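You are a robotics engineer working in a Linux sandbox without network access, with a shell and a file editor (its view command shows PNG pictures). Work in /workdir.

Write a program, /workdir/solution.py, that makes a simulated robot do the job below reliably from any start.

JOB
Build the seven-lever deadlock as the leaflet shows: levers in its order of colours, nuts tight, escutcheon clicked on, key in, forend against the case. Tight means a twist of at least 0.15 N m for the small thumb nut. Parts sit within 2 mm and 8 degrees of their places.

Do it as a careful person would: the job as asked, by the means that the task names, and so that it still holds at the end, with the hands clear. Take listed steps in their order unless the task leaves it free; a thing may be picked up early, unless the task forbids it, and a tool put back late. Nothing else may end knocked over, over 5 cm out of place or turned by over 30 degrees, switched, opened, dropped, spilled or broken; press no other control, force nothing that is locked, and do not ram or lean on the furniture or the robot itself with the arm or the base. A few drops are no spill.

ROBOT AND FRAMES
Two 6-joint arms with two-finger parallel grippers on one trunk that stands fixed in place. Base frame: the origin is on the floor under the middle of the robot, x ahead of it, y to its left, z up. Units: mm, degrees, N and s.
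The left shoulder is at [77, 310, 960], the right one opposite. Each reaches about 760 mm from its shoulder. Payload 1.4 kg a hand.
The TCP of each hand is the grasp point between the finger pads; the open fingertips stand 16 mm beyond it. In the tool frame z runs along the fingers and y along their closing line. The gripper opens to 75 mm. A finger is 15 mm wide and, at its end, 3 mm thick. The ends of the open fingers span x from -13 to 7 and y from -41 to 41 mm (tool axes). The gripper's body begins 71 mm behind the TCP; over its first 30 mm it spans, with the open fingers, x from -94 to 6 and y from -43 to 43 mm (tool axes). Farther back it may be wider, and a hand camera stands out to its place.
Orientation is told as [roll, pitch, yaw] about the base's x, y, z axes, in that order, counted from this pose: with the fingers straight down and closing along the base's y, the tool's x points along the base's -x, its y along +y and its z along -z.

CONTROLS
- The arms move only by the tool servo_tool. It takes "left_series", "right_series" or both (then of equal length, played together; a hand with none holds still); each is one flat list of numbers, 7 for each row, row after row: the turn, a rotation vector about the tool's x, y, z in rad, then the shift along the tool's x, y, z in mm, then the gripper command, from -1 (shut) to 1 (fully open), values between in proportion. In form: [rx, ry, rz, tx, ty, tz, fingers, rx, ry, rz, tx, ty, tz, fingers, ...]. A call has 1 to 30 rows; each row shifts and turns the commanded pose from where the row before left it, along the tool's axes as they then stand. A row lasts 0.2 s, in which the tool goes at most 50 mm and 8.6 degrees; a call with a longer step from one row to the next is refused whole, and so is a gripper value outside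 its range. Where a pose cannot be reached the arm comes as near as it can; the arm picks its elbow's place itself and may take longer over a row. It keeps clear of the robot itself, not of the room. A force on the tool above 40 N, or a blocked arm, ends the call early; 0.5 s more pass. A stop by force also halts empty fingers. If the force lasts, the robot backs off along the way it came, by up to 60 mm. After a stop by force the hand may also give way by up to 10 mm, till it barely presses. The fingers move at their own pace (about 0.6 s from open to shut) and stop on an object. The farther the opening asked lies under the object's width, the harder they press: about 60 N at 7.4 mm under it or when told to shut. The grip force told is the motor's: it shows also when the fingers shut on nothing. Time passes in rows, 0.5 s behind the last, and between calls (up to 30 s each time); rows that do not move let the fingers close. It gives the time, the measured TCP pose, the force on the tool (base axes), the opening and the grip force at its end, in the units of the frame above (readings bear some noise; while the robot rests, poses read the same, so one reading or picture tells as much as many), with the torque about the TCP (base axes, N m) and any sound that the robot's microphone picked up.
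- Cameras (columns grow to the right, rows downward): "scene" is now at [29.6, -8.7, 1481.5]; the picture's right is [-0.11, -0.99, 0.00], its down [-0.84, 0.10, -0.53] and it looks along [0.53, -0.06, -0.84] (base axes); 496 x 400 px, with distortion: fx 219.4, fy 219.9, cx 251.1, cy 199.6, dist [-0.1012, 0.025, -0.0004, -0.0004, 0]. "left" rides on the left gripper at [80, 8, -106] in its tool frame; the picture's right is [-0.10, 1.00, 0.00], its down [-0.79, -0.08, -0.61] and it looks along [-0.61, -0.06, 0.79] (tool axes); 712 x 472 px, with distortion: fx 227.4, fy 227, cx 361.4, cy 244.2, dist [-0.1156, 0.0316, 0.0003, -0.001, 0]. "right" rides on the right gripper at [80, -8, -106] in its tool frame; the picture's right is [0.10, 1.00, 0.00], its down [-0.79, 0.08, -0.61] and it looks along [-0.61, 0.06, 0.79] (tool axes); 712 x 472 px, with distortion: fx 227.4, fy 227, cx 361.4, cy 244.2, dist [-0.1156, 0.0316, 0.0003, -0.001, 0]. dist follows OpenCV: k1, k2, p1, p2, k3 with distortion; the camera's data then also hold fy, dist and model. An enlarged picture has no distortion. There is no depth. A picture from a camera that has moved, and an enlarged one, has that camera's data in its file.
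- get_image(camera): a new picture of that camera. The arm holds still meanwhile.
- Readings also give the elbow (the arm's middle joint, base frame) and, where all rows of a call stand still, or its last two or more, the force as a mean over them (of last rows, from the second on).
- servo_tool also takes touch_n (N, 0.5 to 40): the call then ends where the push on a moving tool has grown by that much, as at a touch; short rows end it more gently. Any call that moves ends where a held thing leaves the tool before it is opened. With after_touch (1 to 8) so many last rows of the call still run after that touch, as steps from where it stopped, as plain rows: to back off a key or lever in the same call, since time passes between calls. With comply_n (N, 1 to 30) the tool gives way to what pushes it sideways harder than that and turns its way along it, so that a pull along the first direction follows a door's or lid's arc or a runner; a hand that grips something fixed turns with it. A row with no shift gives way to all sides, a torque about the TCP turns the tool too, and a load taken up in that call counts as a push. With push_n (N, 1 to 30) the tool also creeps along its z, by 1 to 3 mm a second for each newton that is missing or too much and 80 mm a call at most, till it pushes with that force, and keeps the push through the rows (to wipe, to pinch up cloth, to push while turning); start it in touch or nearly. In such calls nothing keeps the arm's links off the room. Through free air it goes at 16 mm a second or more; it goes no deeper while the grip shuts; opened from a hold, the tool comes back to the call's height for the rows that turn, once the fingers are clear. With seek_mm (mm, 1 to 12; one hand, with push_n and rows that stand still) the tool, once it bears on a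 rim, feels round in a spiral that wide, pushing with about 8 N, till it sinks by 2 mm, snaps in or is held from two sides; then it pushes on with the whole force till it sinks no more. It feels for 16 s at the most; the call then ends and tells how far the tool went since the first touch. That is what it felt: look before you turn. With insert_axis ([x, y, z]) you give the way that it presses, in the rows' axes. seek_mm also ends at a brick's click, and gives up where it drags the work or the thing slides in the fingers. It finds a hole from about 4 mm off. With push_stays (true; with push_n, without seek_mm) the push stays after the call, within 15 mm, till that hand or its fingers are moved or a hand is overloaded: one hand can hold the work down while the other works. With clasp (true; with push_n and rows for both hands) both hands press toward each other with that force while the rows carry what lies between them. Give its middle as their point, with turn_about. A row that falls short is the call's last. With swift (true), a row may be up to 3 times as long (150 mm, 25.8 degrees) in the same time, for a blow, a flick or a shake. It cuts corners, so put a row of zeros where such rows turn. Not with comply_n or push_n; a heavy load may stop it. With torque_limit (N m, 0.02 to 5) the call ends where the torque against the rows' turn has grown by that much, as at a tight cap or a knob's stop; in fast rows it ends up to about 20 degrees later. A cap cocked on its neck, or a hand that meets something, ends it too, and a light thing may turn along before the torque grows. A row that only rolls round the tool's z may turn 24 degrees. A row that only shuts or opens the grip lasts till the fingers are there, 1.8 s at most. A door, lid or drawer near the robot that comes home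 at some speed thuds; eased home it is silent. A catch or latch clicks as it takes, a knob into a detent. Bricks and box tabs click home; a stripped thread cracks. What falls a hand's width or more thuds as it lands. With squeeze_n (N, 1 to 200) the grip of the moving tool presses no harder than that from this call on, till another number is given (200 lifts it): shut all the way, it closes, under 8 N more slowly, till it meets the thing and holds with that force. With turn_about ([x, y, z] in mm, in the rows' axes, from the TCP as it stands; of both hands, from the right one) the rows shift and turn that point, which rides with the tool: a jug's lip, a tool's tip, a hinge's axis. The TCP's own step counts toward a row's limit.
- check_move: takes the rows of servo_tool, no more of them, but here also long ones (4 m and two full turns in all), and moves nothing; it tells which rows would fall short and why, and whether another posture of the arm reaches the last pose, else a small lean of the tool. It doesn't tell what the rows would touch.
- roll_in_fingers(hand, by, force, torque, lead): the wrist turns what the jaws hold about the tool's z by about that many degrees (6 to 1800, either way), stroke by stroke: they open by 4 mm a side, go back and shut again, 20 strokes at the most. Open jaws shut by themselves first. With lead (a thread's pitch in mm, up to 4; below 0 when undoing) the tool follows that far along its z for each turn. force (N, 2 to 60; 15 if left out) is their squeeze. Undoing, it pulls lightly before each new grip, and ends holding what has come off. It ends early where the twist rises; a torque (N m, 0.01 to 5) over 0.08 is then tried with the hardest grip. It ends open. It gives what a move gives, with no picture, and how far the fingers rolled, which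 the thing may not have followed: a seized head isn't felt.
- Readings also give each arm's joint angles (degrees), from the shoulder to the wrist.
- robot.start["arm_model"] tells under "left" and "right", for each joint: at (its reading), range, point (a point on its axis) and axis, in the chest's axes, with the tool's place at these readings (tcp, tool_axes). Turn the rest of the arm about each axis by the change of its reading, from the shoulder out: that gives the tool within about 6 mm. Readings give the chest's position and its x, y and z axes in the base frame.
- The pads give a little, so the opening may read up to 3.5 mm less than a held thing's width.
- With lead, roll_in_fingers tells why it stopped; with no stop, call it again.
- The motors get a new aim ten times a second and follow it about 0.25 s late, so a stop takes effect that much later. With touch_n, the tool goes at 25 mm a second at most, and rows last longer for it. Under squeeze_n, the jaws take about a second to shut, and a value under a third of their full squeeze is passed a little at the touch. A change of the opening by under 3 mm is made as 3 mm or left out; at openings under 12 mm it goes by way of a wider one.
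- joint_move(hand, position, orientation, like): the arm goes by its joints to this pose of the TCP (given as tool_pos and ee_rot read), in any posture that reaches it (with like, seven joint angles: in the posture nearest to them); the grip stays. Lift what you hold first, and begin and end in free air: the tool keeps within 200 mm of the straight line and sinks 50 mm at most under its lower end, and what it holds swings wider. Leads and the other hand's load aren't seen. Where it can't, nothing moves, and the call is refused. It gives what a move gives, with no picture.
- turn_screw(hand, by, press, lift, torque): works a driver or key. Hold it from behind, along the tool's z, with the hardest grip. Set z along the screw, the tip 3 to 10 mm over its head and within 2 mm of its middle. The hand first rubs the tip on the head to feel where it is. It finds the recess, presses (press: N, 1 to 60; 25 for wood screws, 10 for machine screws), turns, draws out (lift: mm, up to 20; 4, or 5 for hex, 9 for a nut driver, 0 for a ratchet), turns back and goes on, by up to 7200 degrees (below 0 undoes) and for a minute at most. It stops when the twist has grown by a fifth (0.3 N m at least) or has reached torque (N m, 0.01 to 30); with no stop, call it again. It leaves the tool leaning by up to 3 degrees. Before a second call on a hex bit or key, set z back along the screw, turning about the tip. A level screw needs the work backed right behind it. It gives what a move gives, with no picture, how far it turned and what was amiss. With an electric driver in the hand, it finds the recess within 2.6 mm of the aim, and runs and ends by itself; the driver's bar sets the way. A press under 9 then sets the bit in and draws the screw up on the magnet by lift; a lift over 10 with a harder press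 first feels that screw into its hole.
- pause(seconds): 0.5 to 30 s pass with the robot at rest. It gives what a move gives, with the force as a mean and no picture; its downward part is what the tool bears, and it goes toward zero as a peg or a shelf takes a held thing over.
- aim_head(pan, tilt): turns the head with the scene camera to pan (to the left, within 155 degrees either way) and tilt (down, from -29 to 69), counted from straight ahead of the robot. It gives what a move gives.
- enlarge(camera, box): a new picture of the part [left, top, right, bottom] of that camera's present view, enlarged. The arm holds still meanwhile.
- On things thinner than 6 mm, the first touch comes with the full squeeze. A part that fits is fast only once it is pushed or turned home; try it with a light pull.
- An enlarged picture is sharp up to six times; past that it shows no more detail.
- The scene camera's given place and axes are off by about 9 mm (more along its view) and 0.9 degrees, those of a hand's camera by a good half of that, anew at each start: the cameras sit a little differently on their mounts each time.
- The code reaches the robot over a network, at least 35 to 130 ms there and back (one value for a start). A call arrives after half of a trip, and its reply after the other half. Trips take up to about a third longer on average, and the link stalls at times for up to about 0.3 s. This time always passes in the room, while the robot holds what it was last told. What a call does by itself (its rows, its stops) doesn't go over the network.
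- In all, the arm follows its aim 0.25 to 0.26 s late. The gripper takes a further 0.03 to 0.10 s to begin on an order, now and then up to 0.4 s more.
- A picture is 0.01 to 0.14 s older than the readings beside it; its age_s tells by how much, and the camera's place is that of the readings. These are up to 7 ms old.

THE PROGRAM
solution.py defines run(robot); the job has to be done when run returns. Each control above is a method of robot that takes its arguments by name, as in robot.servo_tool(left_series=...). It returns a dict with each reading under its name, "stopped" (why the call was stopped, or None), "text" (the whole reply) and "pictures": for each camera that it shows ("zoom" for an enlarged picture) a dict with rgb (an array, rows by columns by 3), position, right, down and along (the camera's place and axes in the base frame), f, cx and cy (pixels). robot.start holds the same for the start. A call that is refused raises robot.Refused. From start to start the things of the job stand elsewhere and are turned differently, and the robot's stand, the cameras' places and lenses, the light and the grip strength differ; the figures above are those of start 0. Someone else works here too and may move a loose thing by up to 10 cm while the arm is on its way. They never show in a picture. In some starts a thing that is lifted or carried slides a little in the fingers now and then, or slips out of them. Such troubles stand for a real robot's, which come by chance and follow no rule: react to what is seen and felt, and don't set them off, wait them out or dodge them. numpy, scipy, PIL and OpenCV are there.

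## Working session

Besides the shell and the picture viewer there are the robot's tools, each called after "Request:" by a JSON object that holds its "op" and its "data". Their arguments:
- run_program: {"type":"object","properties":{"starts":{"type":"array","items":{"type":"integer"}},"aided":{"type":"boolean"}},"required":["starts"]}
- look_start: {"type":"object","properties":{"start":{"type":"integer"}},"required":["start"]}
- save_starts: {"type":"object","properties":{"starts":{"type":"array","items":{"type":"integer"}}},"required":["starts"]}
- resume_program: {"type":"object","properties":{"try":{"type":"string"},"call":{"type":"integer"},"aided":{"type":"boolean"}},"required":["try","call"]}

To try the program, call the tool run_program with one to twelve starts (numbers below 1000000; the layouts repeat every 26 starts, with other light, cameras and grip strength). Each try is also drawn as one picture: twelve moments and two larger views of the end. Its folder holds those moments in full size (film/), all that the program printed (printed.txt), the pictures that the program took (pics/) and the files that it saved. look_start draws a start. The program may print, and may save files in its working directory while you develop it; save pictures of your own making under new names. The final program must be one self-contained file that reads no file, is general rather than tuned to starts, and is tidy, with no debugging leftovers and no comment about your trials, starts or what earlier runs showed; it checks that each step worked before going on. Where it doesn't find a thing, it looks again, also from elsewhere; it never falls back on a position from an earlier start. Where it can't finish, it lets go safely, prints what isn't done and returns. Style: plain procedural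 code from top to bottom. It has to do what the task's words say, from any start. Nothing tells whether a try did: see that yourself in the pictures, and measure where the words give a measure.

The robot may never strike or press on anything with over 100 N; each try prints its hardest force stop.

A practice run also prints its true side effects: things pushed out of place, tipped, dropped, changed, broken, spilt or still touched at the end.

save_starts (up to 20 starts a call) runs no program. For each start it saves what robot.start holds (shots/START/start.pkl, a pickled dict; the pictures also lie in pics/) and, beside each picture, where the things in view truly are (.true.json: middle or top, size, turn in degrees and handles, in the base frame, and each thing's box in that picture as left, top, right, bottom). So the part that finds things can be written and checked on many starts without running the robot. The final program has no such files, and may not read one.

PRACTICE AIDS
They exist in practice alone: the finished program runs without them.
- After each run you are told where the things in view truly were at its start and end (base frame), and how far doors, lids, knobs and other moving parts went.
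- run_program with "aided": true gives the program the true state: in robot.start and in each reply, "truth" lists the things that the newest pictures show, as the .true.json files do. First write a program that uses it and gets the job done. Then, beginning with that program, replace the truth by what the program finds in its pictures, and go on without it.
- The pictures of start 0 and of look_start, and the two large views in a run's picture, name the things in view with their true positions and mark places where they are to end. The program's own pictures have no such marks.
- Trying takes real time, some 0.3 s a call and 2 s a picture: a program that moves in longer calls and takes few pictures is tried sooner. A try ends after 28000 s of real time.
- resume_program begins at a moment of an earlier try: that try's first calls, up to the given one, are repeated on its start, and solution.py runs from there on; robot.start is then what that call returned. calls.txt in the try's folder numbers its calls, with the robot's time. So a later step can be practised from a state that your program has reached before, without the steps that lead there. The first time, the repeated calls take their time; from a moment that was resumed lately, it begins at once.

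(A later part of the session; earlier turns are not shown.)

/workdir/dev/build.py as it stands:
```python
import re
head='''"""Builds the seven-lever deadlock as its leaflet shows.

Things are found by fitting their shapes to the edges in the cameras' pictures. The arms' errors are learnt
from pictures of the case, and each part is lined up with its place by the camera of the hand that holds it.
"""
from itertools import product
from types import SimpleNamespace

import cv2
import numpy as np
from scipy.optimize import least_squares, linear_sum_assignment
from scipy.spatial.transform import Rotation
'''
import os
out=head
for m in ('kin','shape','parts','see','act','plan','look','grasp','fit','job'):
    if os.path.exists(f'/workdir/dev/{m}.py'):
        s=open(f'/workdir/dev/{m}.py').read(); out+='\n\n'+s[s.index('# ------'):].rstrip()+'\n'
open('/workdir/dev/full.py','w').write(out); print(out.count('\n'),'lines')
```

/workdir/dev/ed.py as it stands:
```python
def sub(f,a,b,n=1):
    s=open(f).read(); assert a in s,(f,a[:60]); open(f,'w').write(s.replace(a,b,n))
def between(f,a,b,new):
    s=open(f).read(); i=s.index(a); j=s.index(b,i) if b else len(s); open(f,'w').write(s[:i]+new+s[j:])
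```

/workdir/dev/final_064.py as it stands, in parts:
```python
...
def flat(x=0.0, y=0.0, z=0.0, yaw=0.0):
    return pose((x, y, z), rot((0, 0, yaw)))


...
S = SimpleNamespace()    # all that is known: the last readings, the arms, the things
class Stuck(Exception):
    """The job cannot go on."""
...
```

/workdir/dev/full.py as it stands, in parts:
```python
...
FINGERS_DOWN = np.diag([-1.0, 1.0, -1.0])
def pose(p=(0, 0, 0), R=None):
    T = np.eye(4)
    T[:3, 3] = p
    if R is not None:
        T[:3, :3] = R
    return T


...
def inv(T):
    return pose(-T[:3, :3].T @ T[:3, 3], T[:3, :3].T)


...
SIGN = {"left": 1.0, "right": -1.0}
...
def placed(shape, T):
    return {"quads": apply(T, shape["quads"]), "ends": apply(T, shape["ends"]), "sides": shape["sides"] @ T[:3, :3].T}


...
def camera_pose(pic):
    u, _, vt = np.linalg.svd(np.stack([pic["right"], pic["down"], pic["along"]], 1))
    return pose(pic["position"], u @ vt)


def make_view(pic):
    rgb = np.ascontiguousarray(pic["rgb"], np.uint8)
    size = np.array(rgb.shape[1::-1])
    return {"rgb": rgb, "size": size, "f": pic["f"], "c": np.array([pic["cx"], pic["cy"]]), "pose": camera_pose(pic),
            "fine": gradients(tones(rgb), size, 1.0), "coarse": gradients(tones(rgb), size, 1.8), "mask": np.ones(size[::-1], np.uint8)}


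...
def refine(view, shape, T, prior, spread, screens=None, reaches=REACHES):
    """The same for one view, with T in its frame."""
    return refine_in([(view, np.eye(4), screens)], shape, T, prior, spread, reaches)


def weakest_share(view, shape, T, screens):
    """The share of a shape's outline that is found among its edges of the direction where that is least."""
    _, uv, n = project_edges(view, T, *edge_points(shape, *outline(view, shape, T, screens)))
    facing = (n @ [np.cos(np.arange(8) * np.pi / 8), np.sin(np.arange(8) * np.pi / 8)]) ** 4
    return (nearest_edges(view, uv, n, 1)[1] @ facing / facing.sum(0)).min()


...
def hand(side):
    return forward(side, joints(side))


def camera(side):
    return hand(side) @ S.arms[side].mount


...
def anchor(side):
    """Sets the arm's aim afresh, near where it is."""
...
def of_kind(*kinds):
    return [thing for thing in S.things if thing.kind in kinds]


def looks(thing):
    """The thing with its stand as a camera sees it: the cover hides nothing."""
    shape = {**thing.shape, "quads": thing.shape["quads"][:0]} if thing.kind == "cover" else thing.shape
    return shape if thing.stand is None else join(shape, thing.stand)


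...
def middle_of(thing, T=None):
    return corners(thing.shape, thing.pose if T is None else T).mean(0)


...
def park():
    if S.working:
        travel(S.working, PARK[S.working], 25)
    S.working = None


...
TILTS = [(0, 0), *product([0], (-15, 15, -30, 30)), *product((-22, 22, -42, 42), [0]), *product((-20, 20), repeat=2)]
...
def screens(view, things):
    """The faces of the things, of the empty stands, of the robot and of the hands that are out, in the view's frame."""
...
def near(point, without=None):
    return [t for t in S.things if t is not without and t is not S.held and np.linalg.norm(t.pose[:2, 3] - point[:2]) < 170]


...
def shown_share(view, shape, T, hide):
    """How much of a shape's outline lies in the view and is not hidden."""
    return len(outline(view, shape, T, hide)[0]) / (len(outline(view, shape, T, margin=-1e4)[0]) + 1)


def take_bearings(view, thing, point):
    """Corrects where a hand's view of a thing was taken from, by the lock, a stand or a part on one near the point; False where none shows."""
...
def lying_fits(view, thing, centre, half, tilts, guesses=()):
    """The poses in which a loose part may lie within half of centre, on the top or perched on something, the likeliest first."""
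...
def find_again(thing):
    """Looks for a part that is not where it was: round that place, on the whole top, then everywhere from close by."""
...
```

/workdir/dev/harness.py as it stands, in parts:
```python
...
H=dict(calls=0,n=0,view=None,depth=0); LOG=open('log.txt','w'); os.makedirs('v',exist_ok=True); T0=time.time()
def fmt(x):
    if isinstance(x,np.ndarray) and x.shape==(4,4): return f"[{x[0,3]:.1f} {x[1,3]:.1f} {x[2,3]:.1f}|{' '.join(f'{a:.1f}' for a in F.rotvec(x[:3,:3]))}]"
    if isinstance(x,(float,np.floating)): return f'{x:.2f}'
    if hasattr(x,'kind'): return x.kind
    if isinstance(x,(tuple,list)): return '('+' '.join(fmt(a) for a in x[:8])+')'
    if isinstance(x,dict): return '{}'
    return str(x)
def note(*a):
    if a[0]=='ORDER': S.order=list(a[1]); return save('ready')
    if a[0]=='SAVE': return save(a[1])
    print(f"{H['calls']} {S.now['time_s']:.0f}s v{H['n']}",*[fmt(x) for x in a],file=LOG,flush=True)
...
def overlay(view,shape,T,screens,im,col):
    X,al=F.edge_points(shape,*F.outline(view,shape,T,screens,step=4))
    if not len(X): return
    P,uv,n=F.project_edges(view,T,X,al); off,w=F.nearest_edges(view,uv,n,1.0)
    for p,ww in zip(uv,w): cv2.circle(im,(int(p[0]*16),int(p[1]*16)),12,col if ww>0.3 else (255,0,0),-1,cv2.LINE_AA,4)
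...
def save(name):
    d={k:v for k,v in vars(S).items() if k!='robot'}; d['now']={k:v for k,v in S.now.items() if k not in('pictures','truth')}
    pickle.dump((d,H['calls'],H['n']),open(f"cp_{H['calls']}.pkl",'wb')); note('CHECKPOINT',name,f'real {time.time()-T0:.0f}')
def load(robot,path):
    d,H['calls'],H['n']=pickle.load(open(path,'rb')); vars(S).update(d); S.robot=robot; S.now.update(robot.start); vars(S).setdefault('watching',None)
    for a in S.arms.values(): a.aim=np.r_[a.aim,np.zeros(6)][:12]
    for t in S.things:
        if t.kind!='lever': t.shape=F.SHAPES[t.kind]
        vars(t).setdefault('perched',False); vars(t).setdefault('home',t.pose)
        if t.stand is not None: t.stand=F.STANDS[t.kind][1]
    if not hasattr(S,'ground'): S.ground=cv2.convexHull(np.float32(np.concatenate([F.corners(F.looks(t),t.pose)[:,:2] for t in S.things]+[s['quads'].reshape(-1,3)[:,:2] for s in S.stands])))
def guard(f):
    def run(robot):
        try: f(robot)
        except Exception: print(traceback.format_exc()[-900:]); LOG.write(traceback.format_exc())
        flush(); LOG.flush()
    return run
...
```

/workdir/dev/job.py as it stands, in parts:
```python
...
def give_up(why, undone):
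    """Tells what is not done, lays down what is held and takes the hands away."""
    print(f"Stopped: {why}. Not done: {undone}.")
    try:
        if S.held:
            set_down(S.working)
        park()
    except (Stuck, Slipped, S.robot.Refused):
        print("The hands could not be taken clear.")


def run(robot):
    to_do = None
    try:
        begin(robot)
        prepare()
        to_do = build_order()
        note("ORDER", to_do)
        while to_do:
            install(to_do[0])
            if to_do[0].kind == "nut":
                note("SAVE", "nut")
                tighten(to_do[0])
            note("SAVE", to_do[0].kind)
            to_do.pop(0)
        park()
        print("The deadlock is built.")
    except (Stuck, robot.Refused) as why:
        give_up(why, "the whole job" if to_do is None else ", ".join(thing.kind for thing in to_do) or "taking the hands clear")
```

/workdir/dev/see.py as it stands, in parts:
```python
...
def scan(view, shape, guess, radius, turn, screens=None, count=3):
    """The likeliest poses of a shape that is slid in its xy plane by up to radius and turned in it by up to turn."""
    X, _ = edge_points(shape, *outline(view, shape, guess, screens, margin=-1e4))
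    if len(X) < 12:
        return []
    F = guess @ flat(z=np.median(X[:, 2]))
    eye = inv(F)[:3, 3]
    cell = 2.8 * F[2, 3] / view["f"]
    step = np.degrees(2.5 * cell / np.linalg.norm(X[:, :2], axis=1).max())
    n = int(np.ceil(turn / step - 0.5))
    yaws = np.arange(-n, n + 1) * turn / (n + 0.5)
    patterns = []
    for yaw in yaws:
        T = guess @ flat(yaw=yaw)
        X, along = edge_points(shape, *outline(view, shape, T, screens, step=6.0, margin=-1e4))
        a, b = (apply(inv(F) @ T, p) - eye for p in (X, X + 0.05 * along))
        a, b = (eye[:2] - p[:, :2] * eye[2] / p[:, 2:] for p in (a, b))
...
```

View /workdir/pics/m108.png

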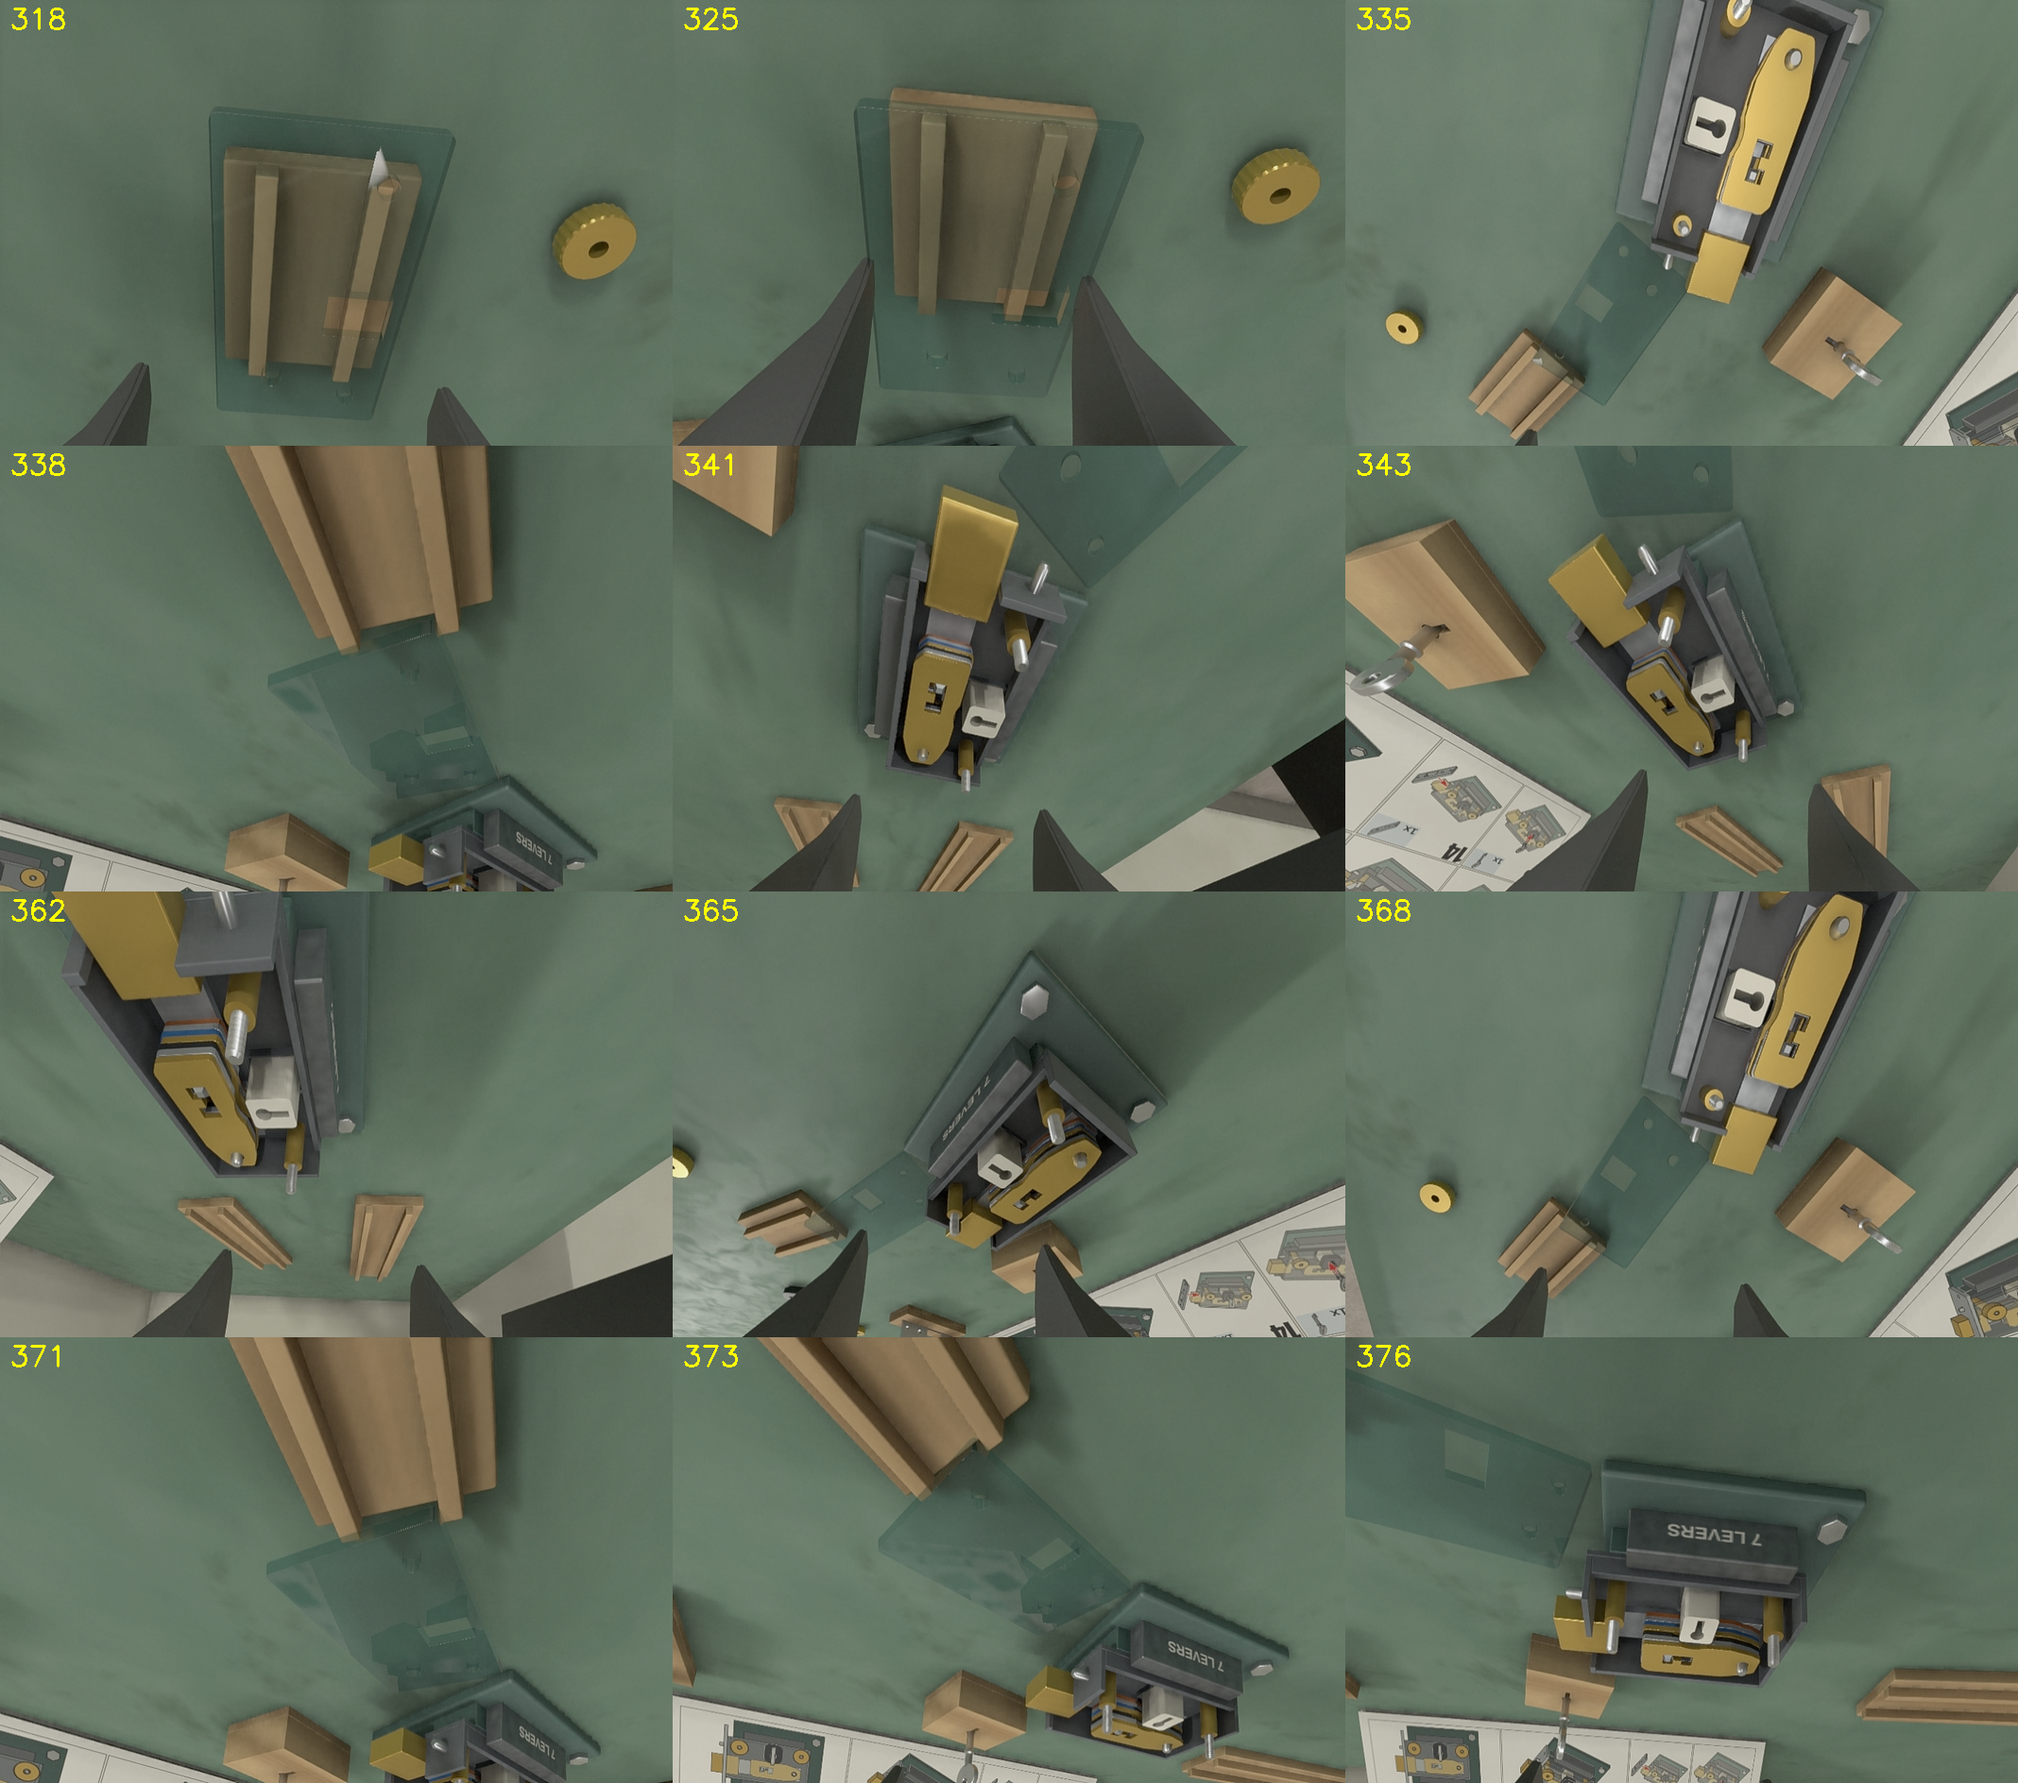

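```bash
cd /workdir/dev; cat > e.py <<'EOF'
from ed import *
sub('see.py','''    F = guess @ flat(z=np.median(X[:, 2]))
    eye''','''    F = guess @ flat(z=np.median(X[:, 2]))
    if F[2, 3] < 30:
        return []
    eye''')
sub('job.py','''    except (Stuck, robot.Refused) as why:
''','''    except Exception as why:
        note("TRACE")
''')
sub('job.py','''    except (Stuck, Slipped, S.robot.Refused):
        print("The hands could not be taken clear.")''','''    except Exception as more:
        print(f"The hands could not be taken clear: {more}.")''')
sub('harness.py',"""    if a[0]=='SAVE':""","""    if a[0]=='TRACE': return LOG.write(traceback.format_exc())
    if a[0]=='SAVE':""")
EOF
python3 e.py; python3 build.py
cat > ../solution.py <<'EOF'
import sys; sys.path.insert(0,'/workdir/dev')
from harness import *
_install=F.install
def install(t):
    if t.kind=='nut': raise F.Stuck('enough')
    _install(t)
F.install=install
_fa=F.find_again
def fa(t):
    save('lost '+t.kind); _fa(t)
F.find_again=fa
run=guard(F.run)
EOF
grep -n "def set_down" -A32 grasp.py; grep -ln "drop" *.py | head
```

```text
2447 lines
302:def set_down(side, spot=None):
303-    """Puts the held thing on the bare top, in the given pose or wherever there is room."""
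304-    thing, maps = S.held, height_maps()
305-    if spot is None:
306-        lays = [P for P in (lay_pose(thing, inv(S.in_hand), S.width, rest) for rest in RESTS[thing.kind]) if P is not None]
307-        spots = [L @ lays[0] for L in free_spots(thing, maps["tight"])] if lays else []
308-        spot = min(spots, key=lambda P: lay_cost(side, P @ inv(S.in_hand), S.width + 12, maps), default=thing.home)
309-    T = spot @ inv(S.in_hand)
310-    T = shifted(T, (0, 0, max(TABLE - apply(T, TIP_CORNERS)[:, 2].min(), 0)))
311-    travel(side, shifted(T, (0, 0, 15)))
312-    move(side, shifted(T, (0, 0, 8)), 2, within=1.5)
313-    for start, end in ((8, 1), (1, -3), (-3, -7), (-7, -11), (-11, -15)):
314-        glide(side, line(side, shifted(T, (0, 0, start)), shifted(T, (0, 0, end)), 2), free=False)
315-        if (hand(side) - T)[2, 3] > end + 3.5:
316-            break
317-    note("set down", thing, inv(T) @ hand(side))
318-    place_hand(side, shifted(hand(side), (0, 0, (T - hand(side))[2, 3])))
319-    let_go(side, maps, back_off=BACK_OFF)
320-    if tilt_of(thing.pose @ inv(rest_of(thing))) > 25 or not is_squat(thing, rest_of(thing)):
321-        find_again(thing)
322-    else:
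323-        put_level(thing)
324-
325-
326-def sweeps(thing, top):
327-    """Ways for the fingertips that draw a far part nearer, tip one off its side, or drag it toward free room: a cost, the start and the shift."""
328-    own, normal = apply(thing.pose, surface(thing.shape["quads"], 2.0)), thing.pose[:3, 0 if thing.kind == "key" else 2]
329-    middle, room = apply(thing.pose, TOPPLES[thing.kind]) if thing.kind in TOPPLES else own.mean(0), bare_room(top)
330-    level = normal * (1, 1, 0) / (np.linalg.norm(normal[:2]) + 1e-9)
331-    out = (middle - (80, np.copysign(300, middle[1]), 0)) * (1, 1, 0) / GRIP_REACH
332-    if np.linalg.norm(out) > 1:
333-        behind = middle + out * (((own - middle) @ out).max() + 4)
334-        ways = [(np.r_[behind[:2], max(own[:, 2].max() - 8, TABLE + 1)], rot((0, 0, yaw)) @ out * -75) for yaw in (0, -20, 20)]
final_063.py
final_064.py
full.py
grasp.py
old.py
p4.py
safe_043.py
x1.py
```

Request:
{"op": "run_program", "data": {"starts": [108], "aided": true}}

```text
start 108: the program ran to its end; ended at 559 s after 271 calls; force stops 0; side effects: none; picture: runs/065_start108/film.png
truly, at the start (base frame, mm): deadlock slide middle [294.0, 26.0, 751.0], turned 102.0 degrees; key guide middle [453.0, -313.0, 751.0], turned 174.0 degrees; deadlock lever middle [365.0, 241.0, 759.0], turned 179.0 degrees; deadlock lever middle [513.0, 305.0, 759.0], turned -177.0 degrees; deadlock lever middle [371.0, 357.0, 759.0], turned 178.0 degrees; deadlock lever middle [526.0, 190.0, 759.0], turned -172.0 degrees; deadlock lever middle [362.0, 183.0, 759.0], turned 174.0 degrees; deadlock lever middle [368.0, 299.0, 759.0], turned 178.0 degrees; deadlock lever middle [520.0, 247.0, 759.0], turned -172.0 degrees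; deadlock cover middle [344.0, -174.0, 760.0], turned -121.0 degrees; deadlock key middle [538.0, -81.0, 781.0], turned -104.0 degrees; deadlock forend middle [547.0, -292.0, 763.0], turned -98.0 degrees; small thumb nut middle [262.0, -148.0, 745.0], turned -124.0 degrees; small thumb nut middle [476.0, -383.0, 745.0], turned -64.0 degrees; keyhole escutcheon middle [373.0, -308.0, 746.0], turned -67.0 degrees; cover rest middle [344.0, -174.0, 749.0], turned -121.0 degrees
truly, at the end (base frame, mm): deadlock slide middle [445.0, -19.0, 776.0], turned -90.0 degrees; key guide middle [420.0, -1.0, 776.0], turned -90.0 degrees; deadlock lever middle [446.0, 4.0, 770.0], turned -88.0 degrees; deadlock lever middle [446.0, 4.0, 773.0], turned -88.0 degrees; deadlock lever middle [445.0, 4.0, 775.0], turned -90.0 degrees; deadlock lever middle [445.0, 4.0, 786.0], turned -90.0 degrees; deadlock lever middle [446.0, 4.0, 780.0], turned -89.0 degrees; deadlock lever middle [445.0, 4.0, 783.0], turned -89.0 degrees; deadlock lever middle [446.0, 4.0, 778.0], turned -89.0 degrees; deadlock cover middle [436.0, -5.0, 790.0], turned -90.0 degrees; deadlock key middle [538.0, -81.0, 781.0], turned -104.0 degrees; deadlock forend middle [547.0, -292.0, 763.0], turned -98.0 degrees; small thumb nut middle [262.0, -148.0, 745.0], turned -124.0 degrees; small thumb nut middle [476.0, -383.0, 745.0], turned -64.0 degrees; keyhole escutcheon middle [373.0, -308.0, 746.0], turned -67.0 degrees; long lever rest middle [367.0, 270.0, 749.0], turned -93.0 degrees
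Stopped: enough. Not done: nut, nut, escutcheon, key, forend.
```

```bash
cd /workdir/runs/065_start108; awk '/plan cover/{p=1} p' log.txt | cut -c1-230 | head -50
```

```text
248 507s v72 plan cover right [1.3 -0.0 15.1|-179.3 0.0 15.7] 0.40 0.11 75 None
251 517s v73 locate cover (0.72 0.64) [-0.7 -1.4 -2.6|0.1 0.0 -0.1]
254 525s v73 at grip [-0.7 -0.4 0.2|0.0 -0.4 0.2]
255 526s v73 gripped 56.90 58
257 528s v74 in hand cover 0.68 [-0.0 -0.0 0.3|-0.1 0.0 -0.2]
259 532s v75 lock 0.62 [-1.5 -0.3 1.2|0.1 0.1 0.4]
259 532s v75 in hand cover 0.59 [0.1 0.0 0.0|-0.0 0.0 -0.0]
261 537s v76 lock 0.61 [1.0 1.1 0.0|0.1 0.1 -0.3]
261 537s v76 in hand cover 0.59 [0.0 0.0 0.1|-0.1 0.1 -0.0]
261 537s v76 peck 0 -0.34 [-0.9 -0.9 14.8|-0.2 0.1 0.2]
263 542s v77 lock 0.62 [0.4 0.0 -0.5|-0.1 -0.1 -0.0]
263 542s v77 in hand cover 0.61 [-0.0 -0.0 -0.1|0.2 -0.1 0.0]
263 542s v77 peck 1 -4.43 [-0.3 -0.5 10.7|0.3 0.1 0.2]
264 545s v77 sink 0 10.67 2.16 0.79 (-6.10 -4.40 -0.30)
265 546s v77 sink 0 2.16 -0.00 0.94 (-0.50 -0.10 1.90)
265 546s v77 before release 0.70 (-0.00 0.94)
266 548s v77 let go -17.17 0.21 12
270 552s v78 lock 0.63 [-1.4 -0.8 0.6|0.0 0.0 0.2]
270 552s v78 seated cover 0.65 0.65 [-0.7 -0.2 -2.1|0.3 1.3 -0.2]
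270 552s v78 CHECKPOINT cover real 559
Traceback (most recent call last):
  File "/workdir/dev/full.py", line 2437, in run
    install(to_do[0])
    ~~~~~~~^^^^^^^^^^
  File "solution.py", line 5, in install
    if t.kind=='nut': raise F.Stuck('enough')
                      ^^^^^^^^^^^^^^^^^^^^^^^
full.Stuck: enough
```

```bash
cd /workdir/dev; cat > r108.py <<'EOF'
import sys; sys.path.insert(0,'/workdir/dev')
from harness import *
def go(robot):
    load(robot,'/workdir/runs/065_start108/cp_248.pkl')
    t=F.of_kind('cover')[0]; S.stands.append(F.placed(t.stand,t.pose)); t.home,t.stand=t.pose,None; t.sure=True
    S.working='right'; t.pose=F.pose(F.hand('right')[:3,3]-(0,0,50),t.pose[:3,:3])
    for s,a in S.arms.items(): a.lost=True; a.opening=S.now[s+'_opening']; F.anchor(s)
    save('lost'); H['most']=8
    F.find_again(t); save('found'); F.install(t); F.park()
run=guard(go)
EOF
cp r108.py ../solution.py
```

```text
(no output)
```

Request:
{"op": "resume_program", "data": {"try": "064_start108", "call": 289, "aided": true}}

```text
start 108: the program ran to its end; ended at 691 s after 34 calls; force stops 0; side effects: none; picture: runs/066_start108/film.png
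truly, at the start (base frame, mm): deadlock slide middle [294.0, 26.0, 751.0], turned 102.0 degrees; key guide middle [453.0, -313.0, 751.0], turned 174.0 degrees; deadlock lever middle [365.0, 241.0, 759.0], turned 179.0 degrees; deadlock lever middle [513.0, 305.0, 759.0], turned -177.0 degrees; deadlock lever middle [371.0, 357.0, 759.0], turned 178.0 degrees; deadlock lever middle [526.0, 190.0, 759.0], turned -172.0 degrees; deadlock lever middle [362.0, 183.0, 759.0], turned 174.0 degrees; deadlock lever middle [368.0, 299.0, 759.0], turned 178.0 degrees; deadlock lever middle [520.0, 247.0, 759.0], turned -172.0 degrees; deadlock cover middle [344.0, -174.0, 760.0], turned -121.0 degrees; deadlock key middle [538.0, -81.0, 781.0], turned -104.0 degrees; deadlock forend middle [547.0, -292.0, 763.0], turned -98.0 degrees; small thumb nut middle [262.0, -148.0, 745.0], turned -124.0 degrees; small thumb nut middle [476.0, -383.0, 745.0], turned -64.0 degrees; keyhole escutcheon middle [373.0, -308.0, 746.0], turned -67.0 degrees; cover rest middle [344.0, -174.0, 749.0], turned -121.0 degrees
truly, at the end (base frame, mm): deadlock slide middle [445.0, -19.0, 776.0], turned -90.0 degrees; key guide middle [420.0, -1.0, 776.0], turned -90.0 degrees; deadlock lever middle [445.0, 4.0, 770.0], turned -90.0 degrees; deadlock lever middle [445.0, 4.0, 783.0], turned -90.0 degrees; deadlock lever middle [445.0, 4.0, 775.0], turned -90.0 degrees; deadlock lever middle [445.0, 4.0, 786.0], turned -89.0 degrees; deadlock lever middle [445.0, 4.0, 780.0], turned -90.0 degrees; deadlock lever middle [445.0, 4.0, 773.0], turned -90.0 degrees; deadlock lever middle [445.0, 4.0, 778.0], turned -90.0 degrees; deadlock cover middle [435.0, -5.0, 790.0], turned -90.0 degrees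; deadlock key middle [538.0, -81.0, 781.0], turned -104.0 degrees; deadlock forend middle [547.0, -292.0, 763.0], turned -98.0 degrees; small thumb nut middle [262.0, -148.0, 745.0], turned -124.0 degrees; small thumb nut middle [476.0, -383.0, 745.0], turned -64.0 degrees; keyhole escutcheon middle [373.0, -308.0, 746.0], turned -67.0 degrees; long lever rest middle [367.0, 270.0, 749.0], turned -93.0 degrees
```

```bash
cd /workdir/runs/066_start108; cut -c1-250 log.txt | head -44
```

```text
250 613s v72 CHECKPOINT lost real 419
254 618s v73 bearings 0.63 [0.2 0.2 -0.0|0.1 0.0 0.6]
254 618s v73 lying cover ((0.59 4.99 [401.3 -106.4 745.5|-0.3 0.1 -112.6]) (0.59 4.99 [401.3 -106.4 745.5|-0.3 0.1 -112.6]) (0.49 3.84 [404.5 -98.5 749.3|-149.6 -99.9 0.2]))
256 625s v74 bearings 0.97 [1.0 -1.2 -2.4|0.2 0.2 -0.6]
256 625s v74 confirm cover [401.3 -106.4 745.5|-0.3 0.1 -112.6] ((0.64 5.34 [400.0 -107.1 748.8|-11.1 -5.5 -112.2]) (0.64 5.23 [400.1 -107.0 748.4|-10.9 -5.5 -112.1]))
256 625s v74 found again cover [400.0 -107.1 749.6|-11.1 -5.5 -112.2] True
256 625s v74 CHECKPOINT found real 438
256 625s v74 plan cover right [1.3 -0.0 15.1|-179.3 0.0 15.7] 0.68 0.11 75 None
258 638s v75 bearings 0.94 [0.2 0.6 -1.0|-0.1 -0.2 -0.0]
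258 638s v75 locate cover (0.68) [-0.1 -1.1 0.4|0.0 -0.1 0.6]
263 653s v75 at grip [-0.3 -0.3 -0.2|0.0 -0.1 -0.1]
264 655s v75 gripped 56.90 58
264 655s v75 way out [-6.9 -4.   0. ]
267 658s v76 in hand cover 0.64 [-0.0 -0.0 -0.3|-0.0 0.1 -0.1]
269 662s v77 lock 0.59 [-2.1 -0.4 1.4|0.1 0.2 0.4]
269 662s v77 in hand cover 0.64 [-0.6 0.1 -3.9|0.2 -0.3 -0.1]
271 667s v78 lock 0.58 [1.7 1.1 -0.4|-0.0 0.0 -0.2]
271 667s v78 in hand cover 0.63 [0.2 -0.0 0.1|-0.1 0.1 -0.0]
271 667s v78 peck 0 1.79 [-0.1 -1.4 16.9|0.0 0.1 0.2]
273 672s v79 lock 0.58 [0.2 0.1 -0.5|-0.0 0.0 -0.1]
273 672s v79 in hand cover 0.68 [-0.1 -0.0 0.1|0.1 0.2 0.0]
273 672s v79 peck 1 -0.17 [-0.8 -1.6 14.9|-0.0 0.0 -0.1]
275 676s v80 lock 0.57 [-0.3 -0.1 0.4|-0.1 -0.0 0.0]
275 676s v80 in hand cover 0.61 [0.2 -0.0 0.1|0.3 0.3 0.0]
275 676s v80 peck 2 -7.32 [0.4 -0.4 7.8|0.4 0.0 0.1]
276 679s v80 sink 0 7.78 0.12 1.07 (0.10 0.20 0.80)
276 679s v80 before release 0 (0.12 1.07)
277 680s v80 let go -21.90 0.10 12
281 685s v81 lock 0.58 [0.3 0.4 0.1|0.1 0.0 0.1]
281 685s v81 seated cover 0.68 0.68 [-0.1 -0.7 -0.9|0.2 0.7 -0.3]
```

```bash
cd /tmp/w; cat > c108.py <<'EOF'
import sys; sys.path.insert(0,'/workdir/dev')
from harness import *
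from full import *
import harness
F.note=lambda *a: print('   ',*[fmt(x) for x in a])
D=pickle.load(open('/workdir/runs/066_start108/cp_256.pkl','rb'))[0]; vars(S).update(D)
t=of_kind('cover')[0]; W=t.pose.copy()
def view_of(n,side):
    f=f'/workdir/runs/064_start108/pics/{n}_zoom.png'; pic={**json.load(open(f[:-3]+'json')),'rgb':cv2.imread(f)[...,::-1].copy()}
    s=SIGN[side]; M=camera_pose(dict(position=(80,8*s,-106),right=(-.1*s,1,0),down=(-.79,-.08*s,-.61),along=(-.61,-.06*s,.79)))
    T=camera_pose(pic)@inv(M); S.now[side+'_tool_pos']=T[:3,3]; S.now[side+'_ee_rot']=Rotation.from_matrix(T[:3,:3]@FINGERS_DOWN).as_euler('xyz',degrees=True)
    S.working=side; S.arms[side].offset=S.arms[side].usual.copy(); S.now[side+'_opening']=75
    return {**make_view(pic),'pose':camera(side),'name':side}
ims=[]
for n in (335,338,368,371,373,376):
    v=view_of(n,'right'); print(n); take_bearings(v,t,middle_of(t,W))
    L=inv(v['pose'])@W; hide=screens(v,[]); hide2=screens(v,near(W[:3,3],t))
    for h in hide,hide2:
        T,s=max((refine(v,looks(t),L@flat(x,y),L@flat(x,y),(12,12,5,5,5,6),h) for x in(-2,0,2) for y in (-2,0,2)),key=lambda f:f[1])
        print('  score',fmt(s),fmt(inv(L)@T),'shown',fmt(shown_share(v,looks(t),T,h)),'weakest',fmt(weakest_share(v,looks(t),T,h)),'steep',fmt(abs(T[:3,2]@T[:3,3])/np.linalg.norm(T[:3,3])),'dist',fmt(np.linalg.norm(T[:3,3])))
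    im=(255*(v['rgb']/255.)**.7).astype(np.uint8); overlay(v,looks(t),T,hide,im,(0,255,255)); ims.append(im)
    g=flat(401.3,-106.4,745.5,-112.6)
    for tl in (TILTS[:1],TILTS[1:]): print('  ',fmt([(f.score,f.worth,f.perched,f.pose) for f in lying_fits(v,t,middle_of(t,g),20,tl,[g])[:2]]))
cv2.imwrite('/workdir/pics/m108.png',np.vstack([np.hstack(ims[:3]),np.hstack(ims[3:])])[...,::-1])
EOF
python3 c108.py
```

```text
335
    bearings 0.81 [-0.3 -0.7 -2.5|-0.2 -0.2 -0.4]
  score 0.75 [-0.2 -0.6 1.1|0.9 0.5 0.1] shown 1.00 weakest 0.73 steep 0.99 dist 294.60
  score 0.77 [-0.2 -0.6 1.2|0.9 0.6 0.1] shown 0.98 weakest 0.76 steep 0.99 dist 294.56
   ((0.75 6.59 True [399.6 -106.8 749.9|-9.8 -6.7 -111.9]) (0.75 6.55 True [399.6 -106.7 750.0|-9.7 -6.7 -111.9]))
   ((0.75 6.63 True [399.6 -106.6 750.6|-10.3 -6.4 -112.0]) (0.75 6.55 True [399.6 -106.7 750.0|-9.7 -6.7 -111.9]))
338
  score 0.53 [-1.3 -0.6 -2.8|-0.0 0.5 0.2] shown 0.97 weakest 0.46 steep 0.50 dist 193.38
  score 0.53 [-1.3 -0.6 -2.8|-0.0 0.5 0.2] shown 0.97 weakest 0.46 steep 0.50 dist 193.38
   ()
   ()
368
    bearings 0.86 [-3.2 -3.5 -6.5|-0.1 -0.2 -0.3]
  score 0.77 [-3.1 -0.6 4.9|-0.2 0.1 0.0] shown 1.00 weakest 0.70 steep 0.97 dist 256.88
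  score 0.78 [-3.1 -0.6 4.8|-0.1 0.0 -0.0] shown 0.96 weakest 0.72 steep 0.97 dist 256.93
   ((0.57 4.91 False [401.6 -103.0 751.0|-0.3 -0.3 -111.3]) (0.55 4.59 False [401.8 -103.4 747.7|-0.0 -0.2 -111.4]))
   ((0.57 4.91 False [401.6 -103.0 751.0|-0.3 -0.3 -111.3]) (0.55 4.59 False [401.8 -103.4 747.7|-0.0 -0.2 -111.4]))
371
  score 0.54 [-1.3 -0.5 -2.6|0.0 0.5 0.2] shown 0.97 weakest 0.47 steep 0.51 dist 191.09
  score 0.54 [-1.3 -0.5 -2.6|0.0 0.5 0.2] shown 0.97 weakest 0.47 steep 0.51 dist 191.09
   ()
   ()
373
    bearings 0.68 [0.1 -1.1 -1.3|-0.1 -0.1 -0.4]
  score 0.56 [-1.4 -0.6 -0.6|-0.0 0.3 -0.3] shown 0.98 weakest 0.48 steep 0.58 dist 205.75
  score 0.56 [-1.4 -0.6 -0.6|-0.0 0.3 -0.3] shown 0.98 weakest 0.48 steep 0.58 dist 205.75
   ()
   ()
376
    bearings 0.71 [0.6 -1.5 -1.0|0.2 -0.1 -0.2]
  score 0.67 [-1.6 0.2 -1.7|0.1 0.5 0.0] shown 0.75 weakest 0.56 steep 0.71 dist 227.20
  score 0.67 [-1.6 0.2 -1.7|0.1 0.5 0.0] shown 0.75 weakest 0.56 steep 0.71 dist 227.20
   ()
   ()
```

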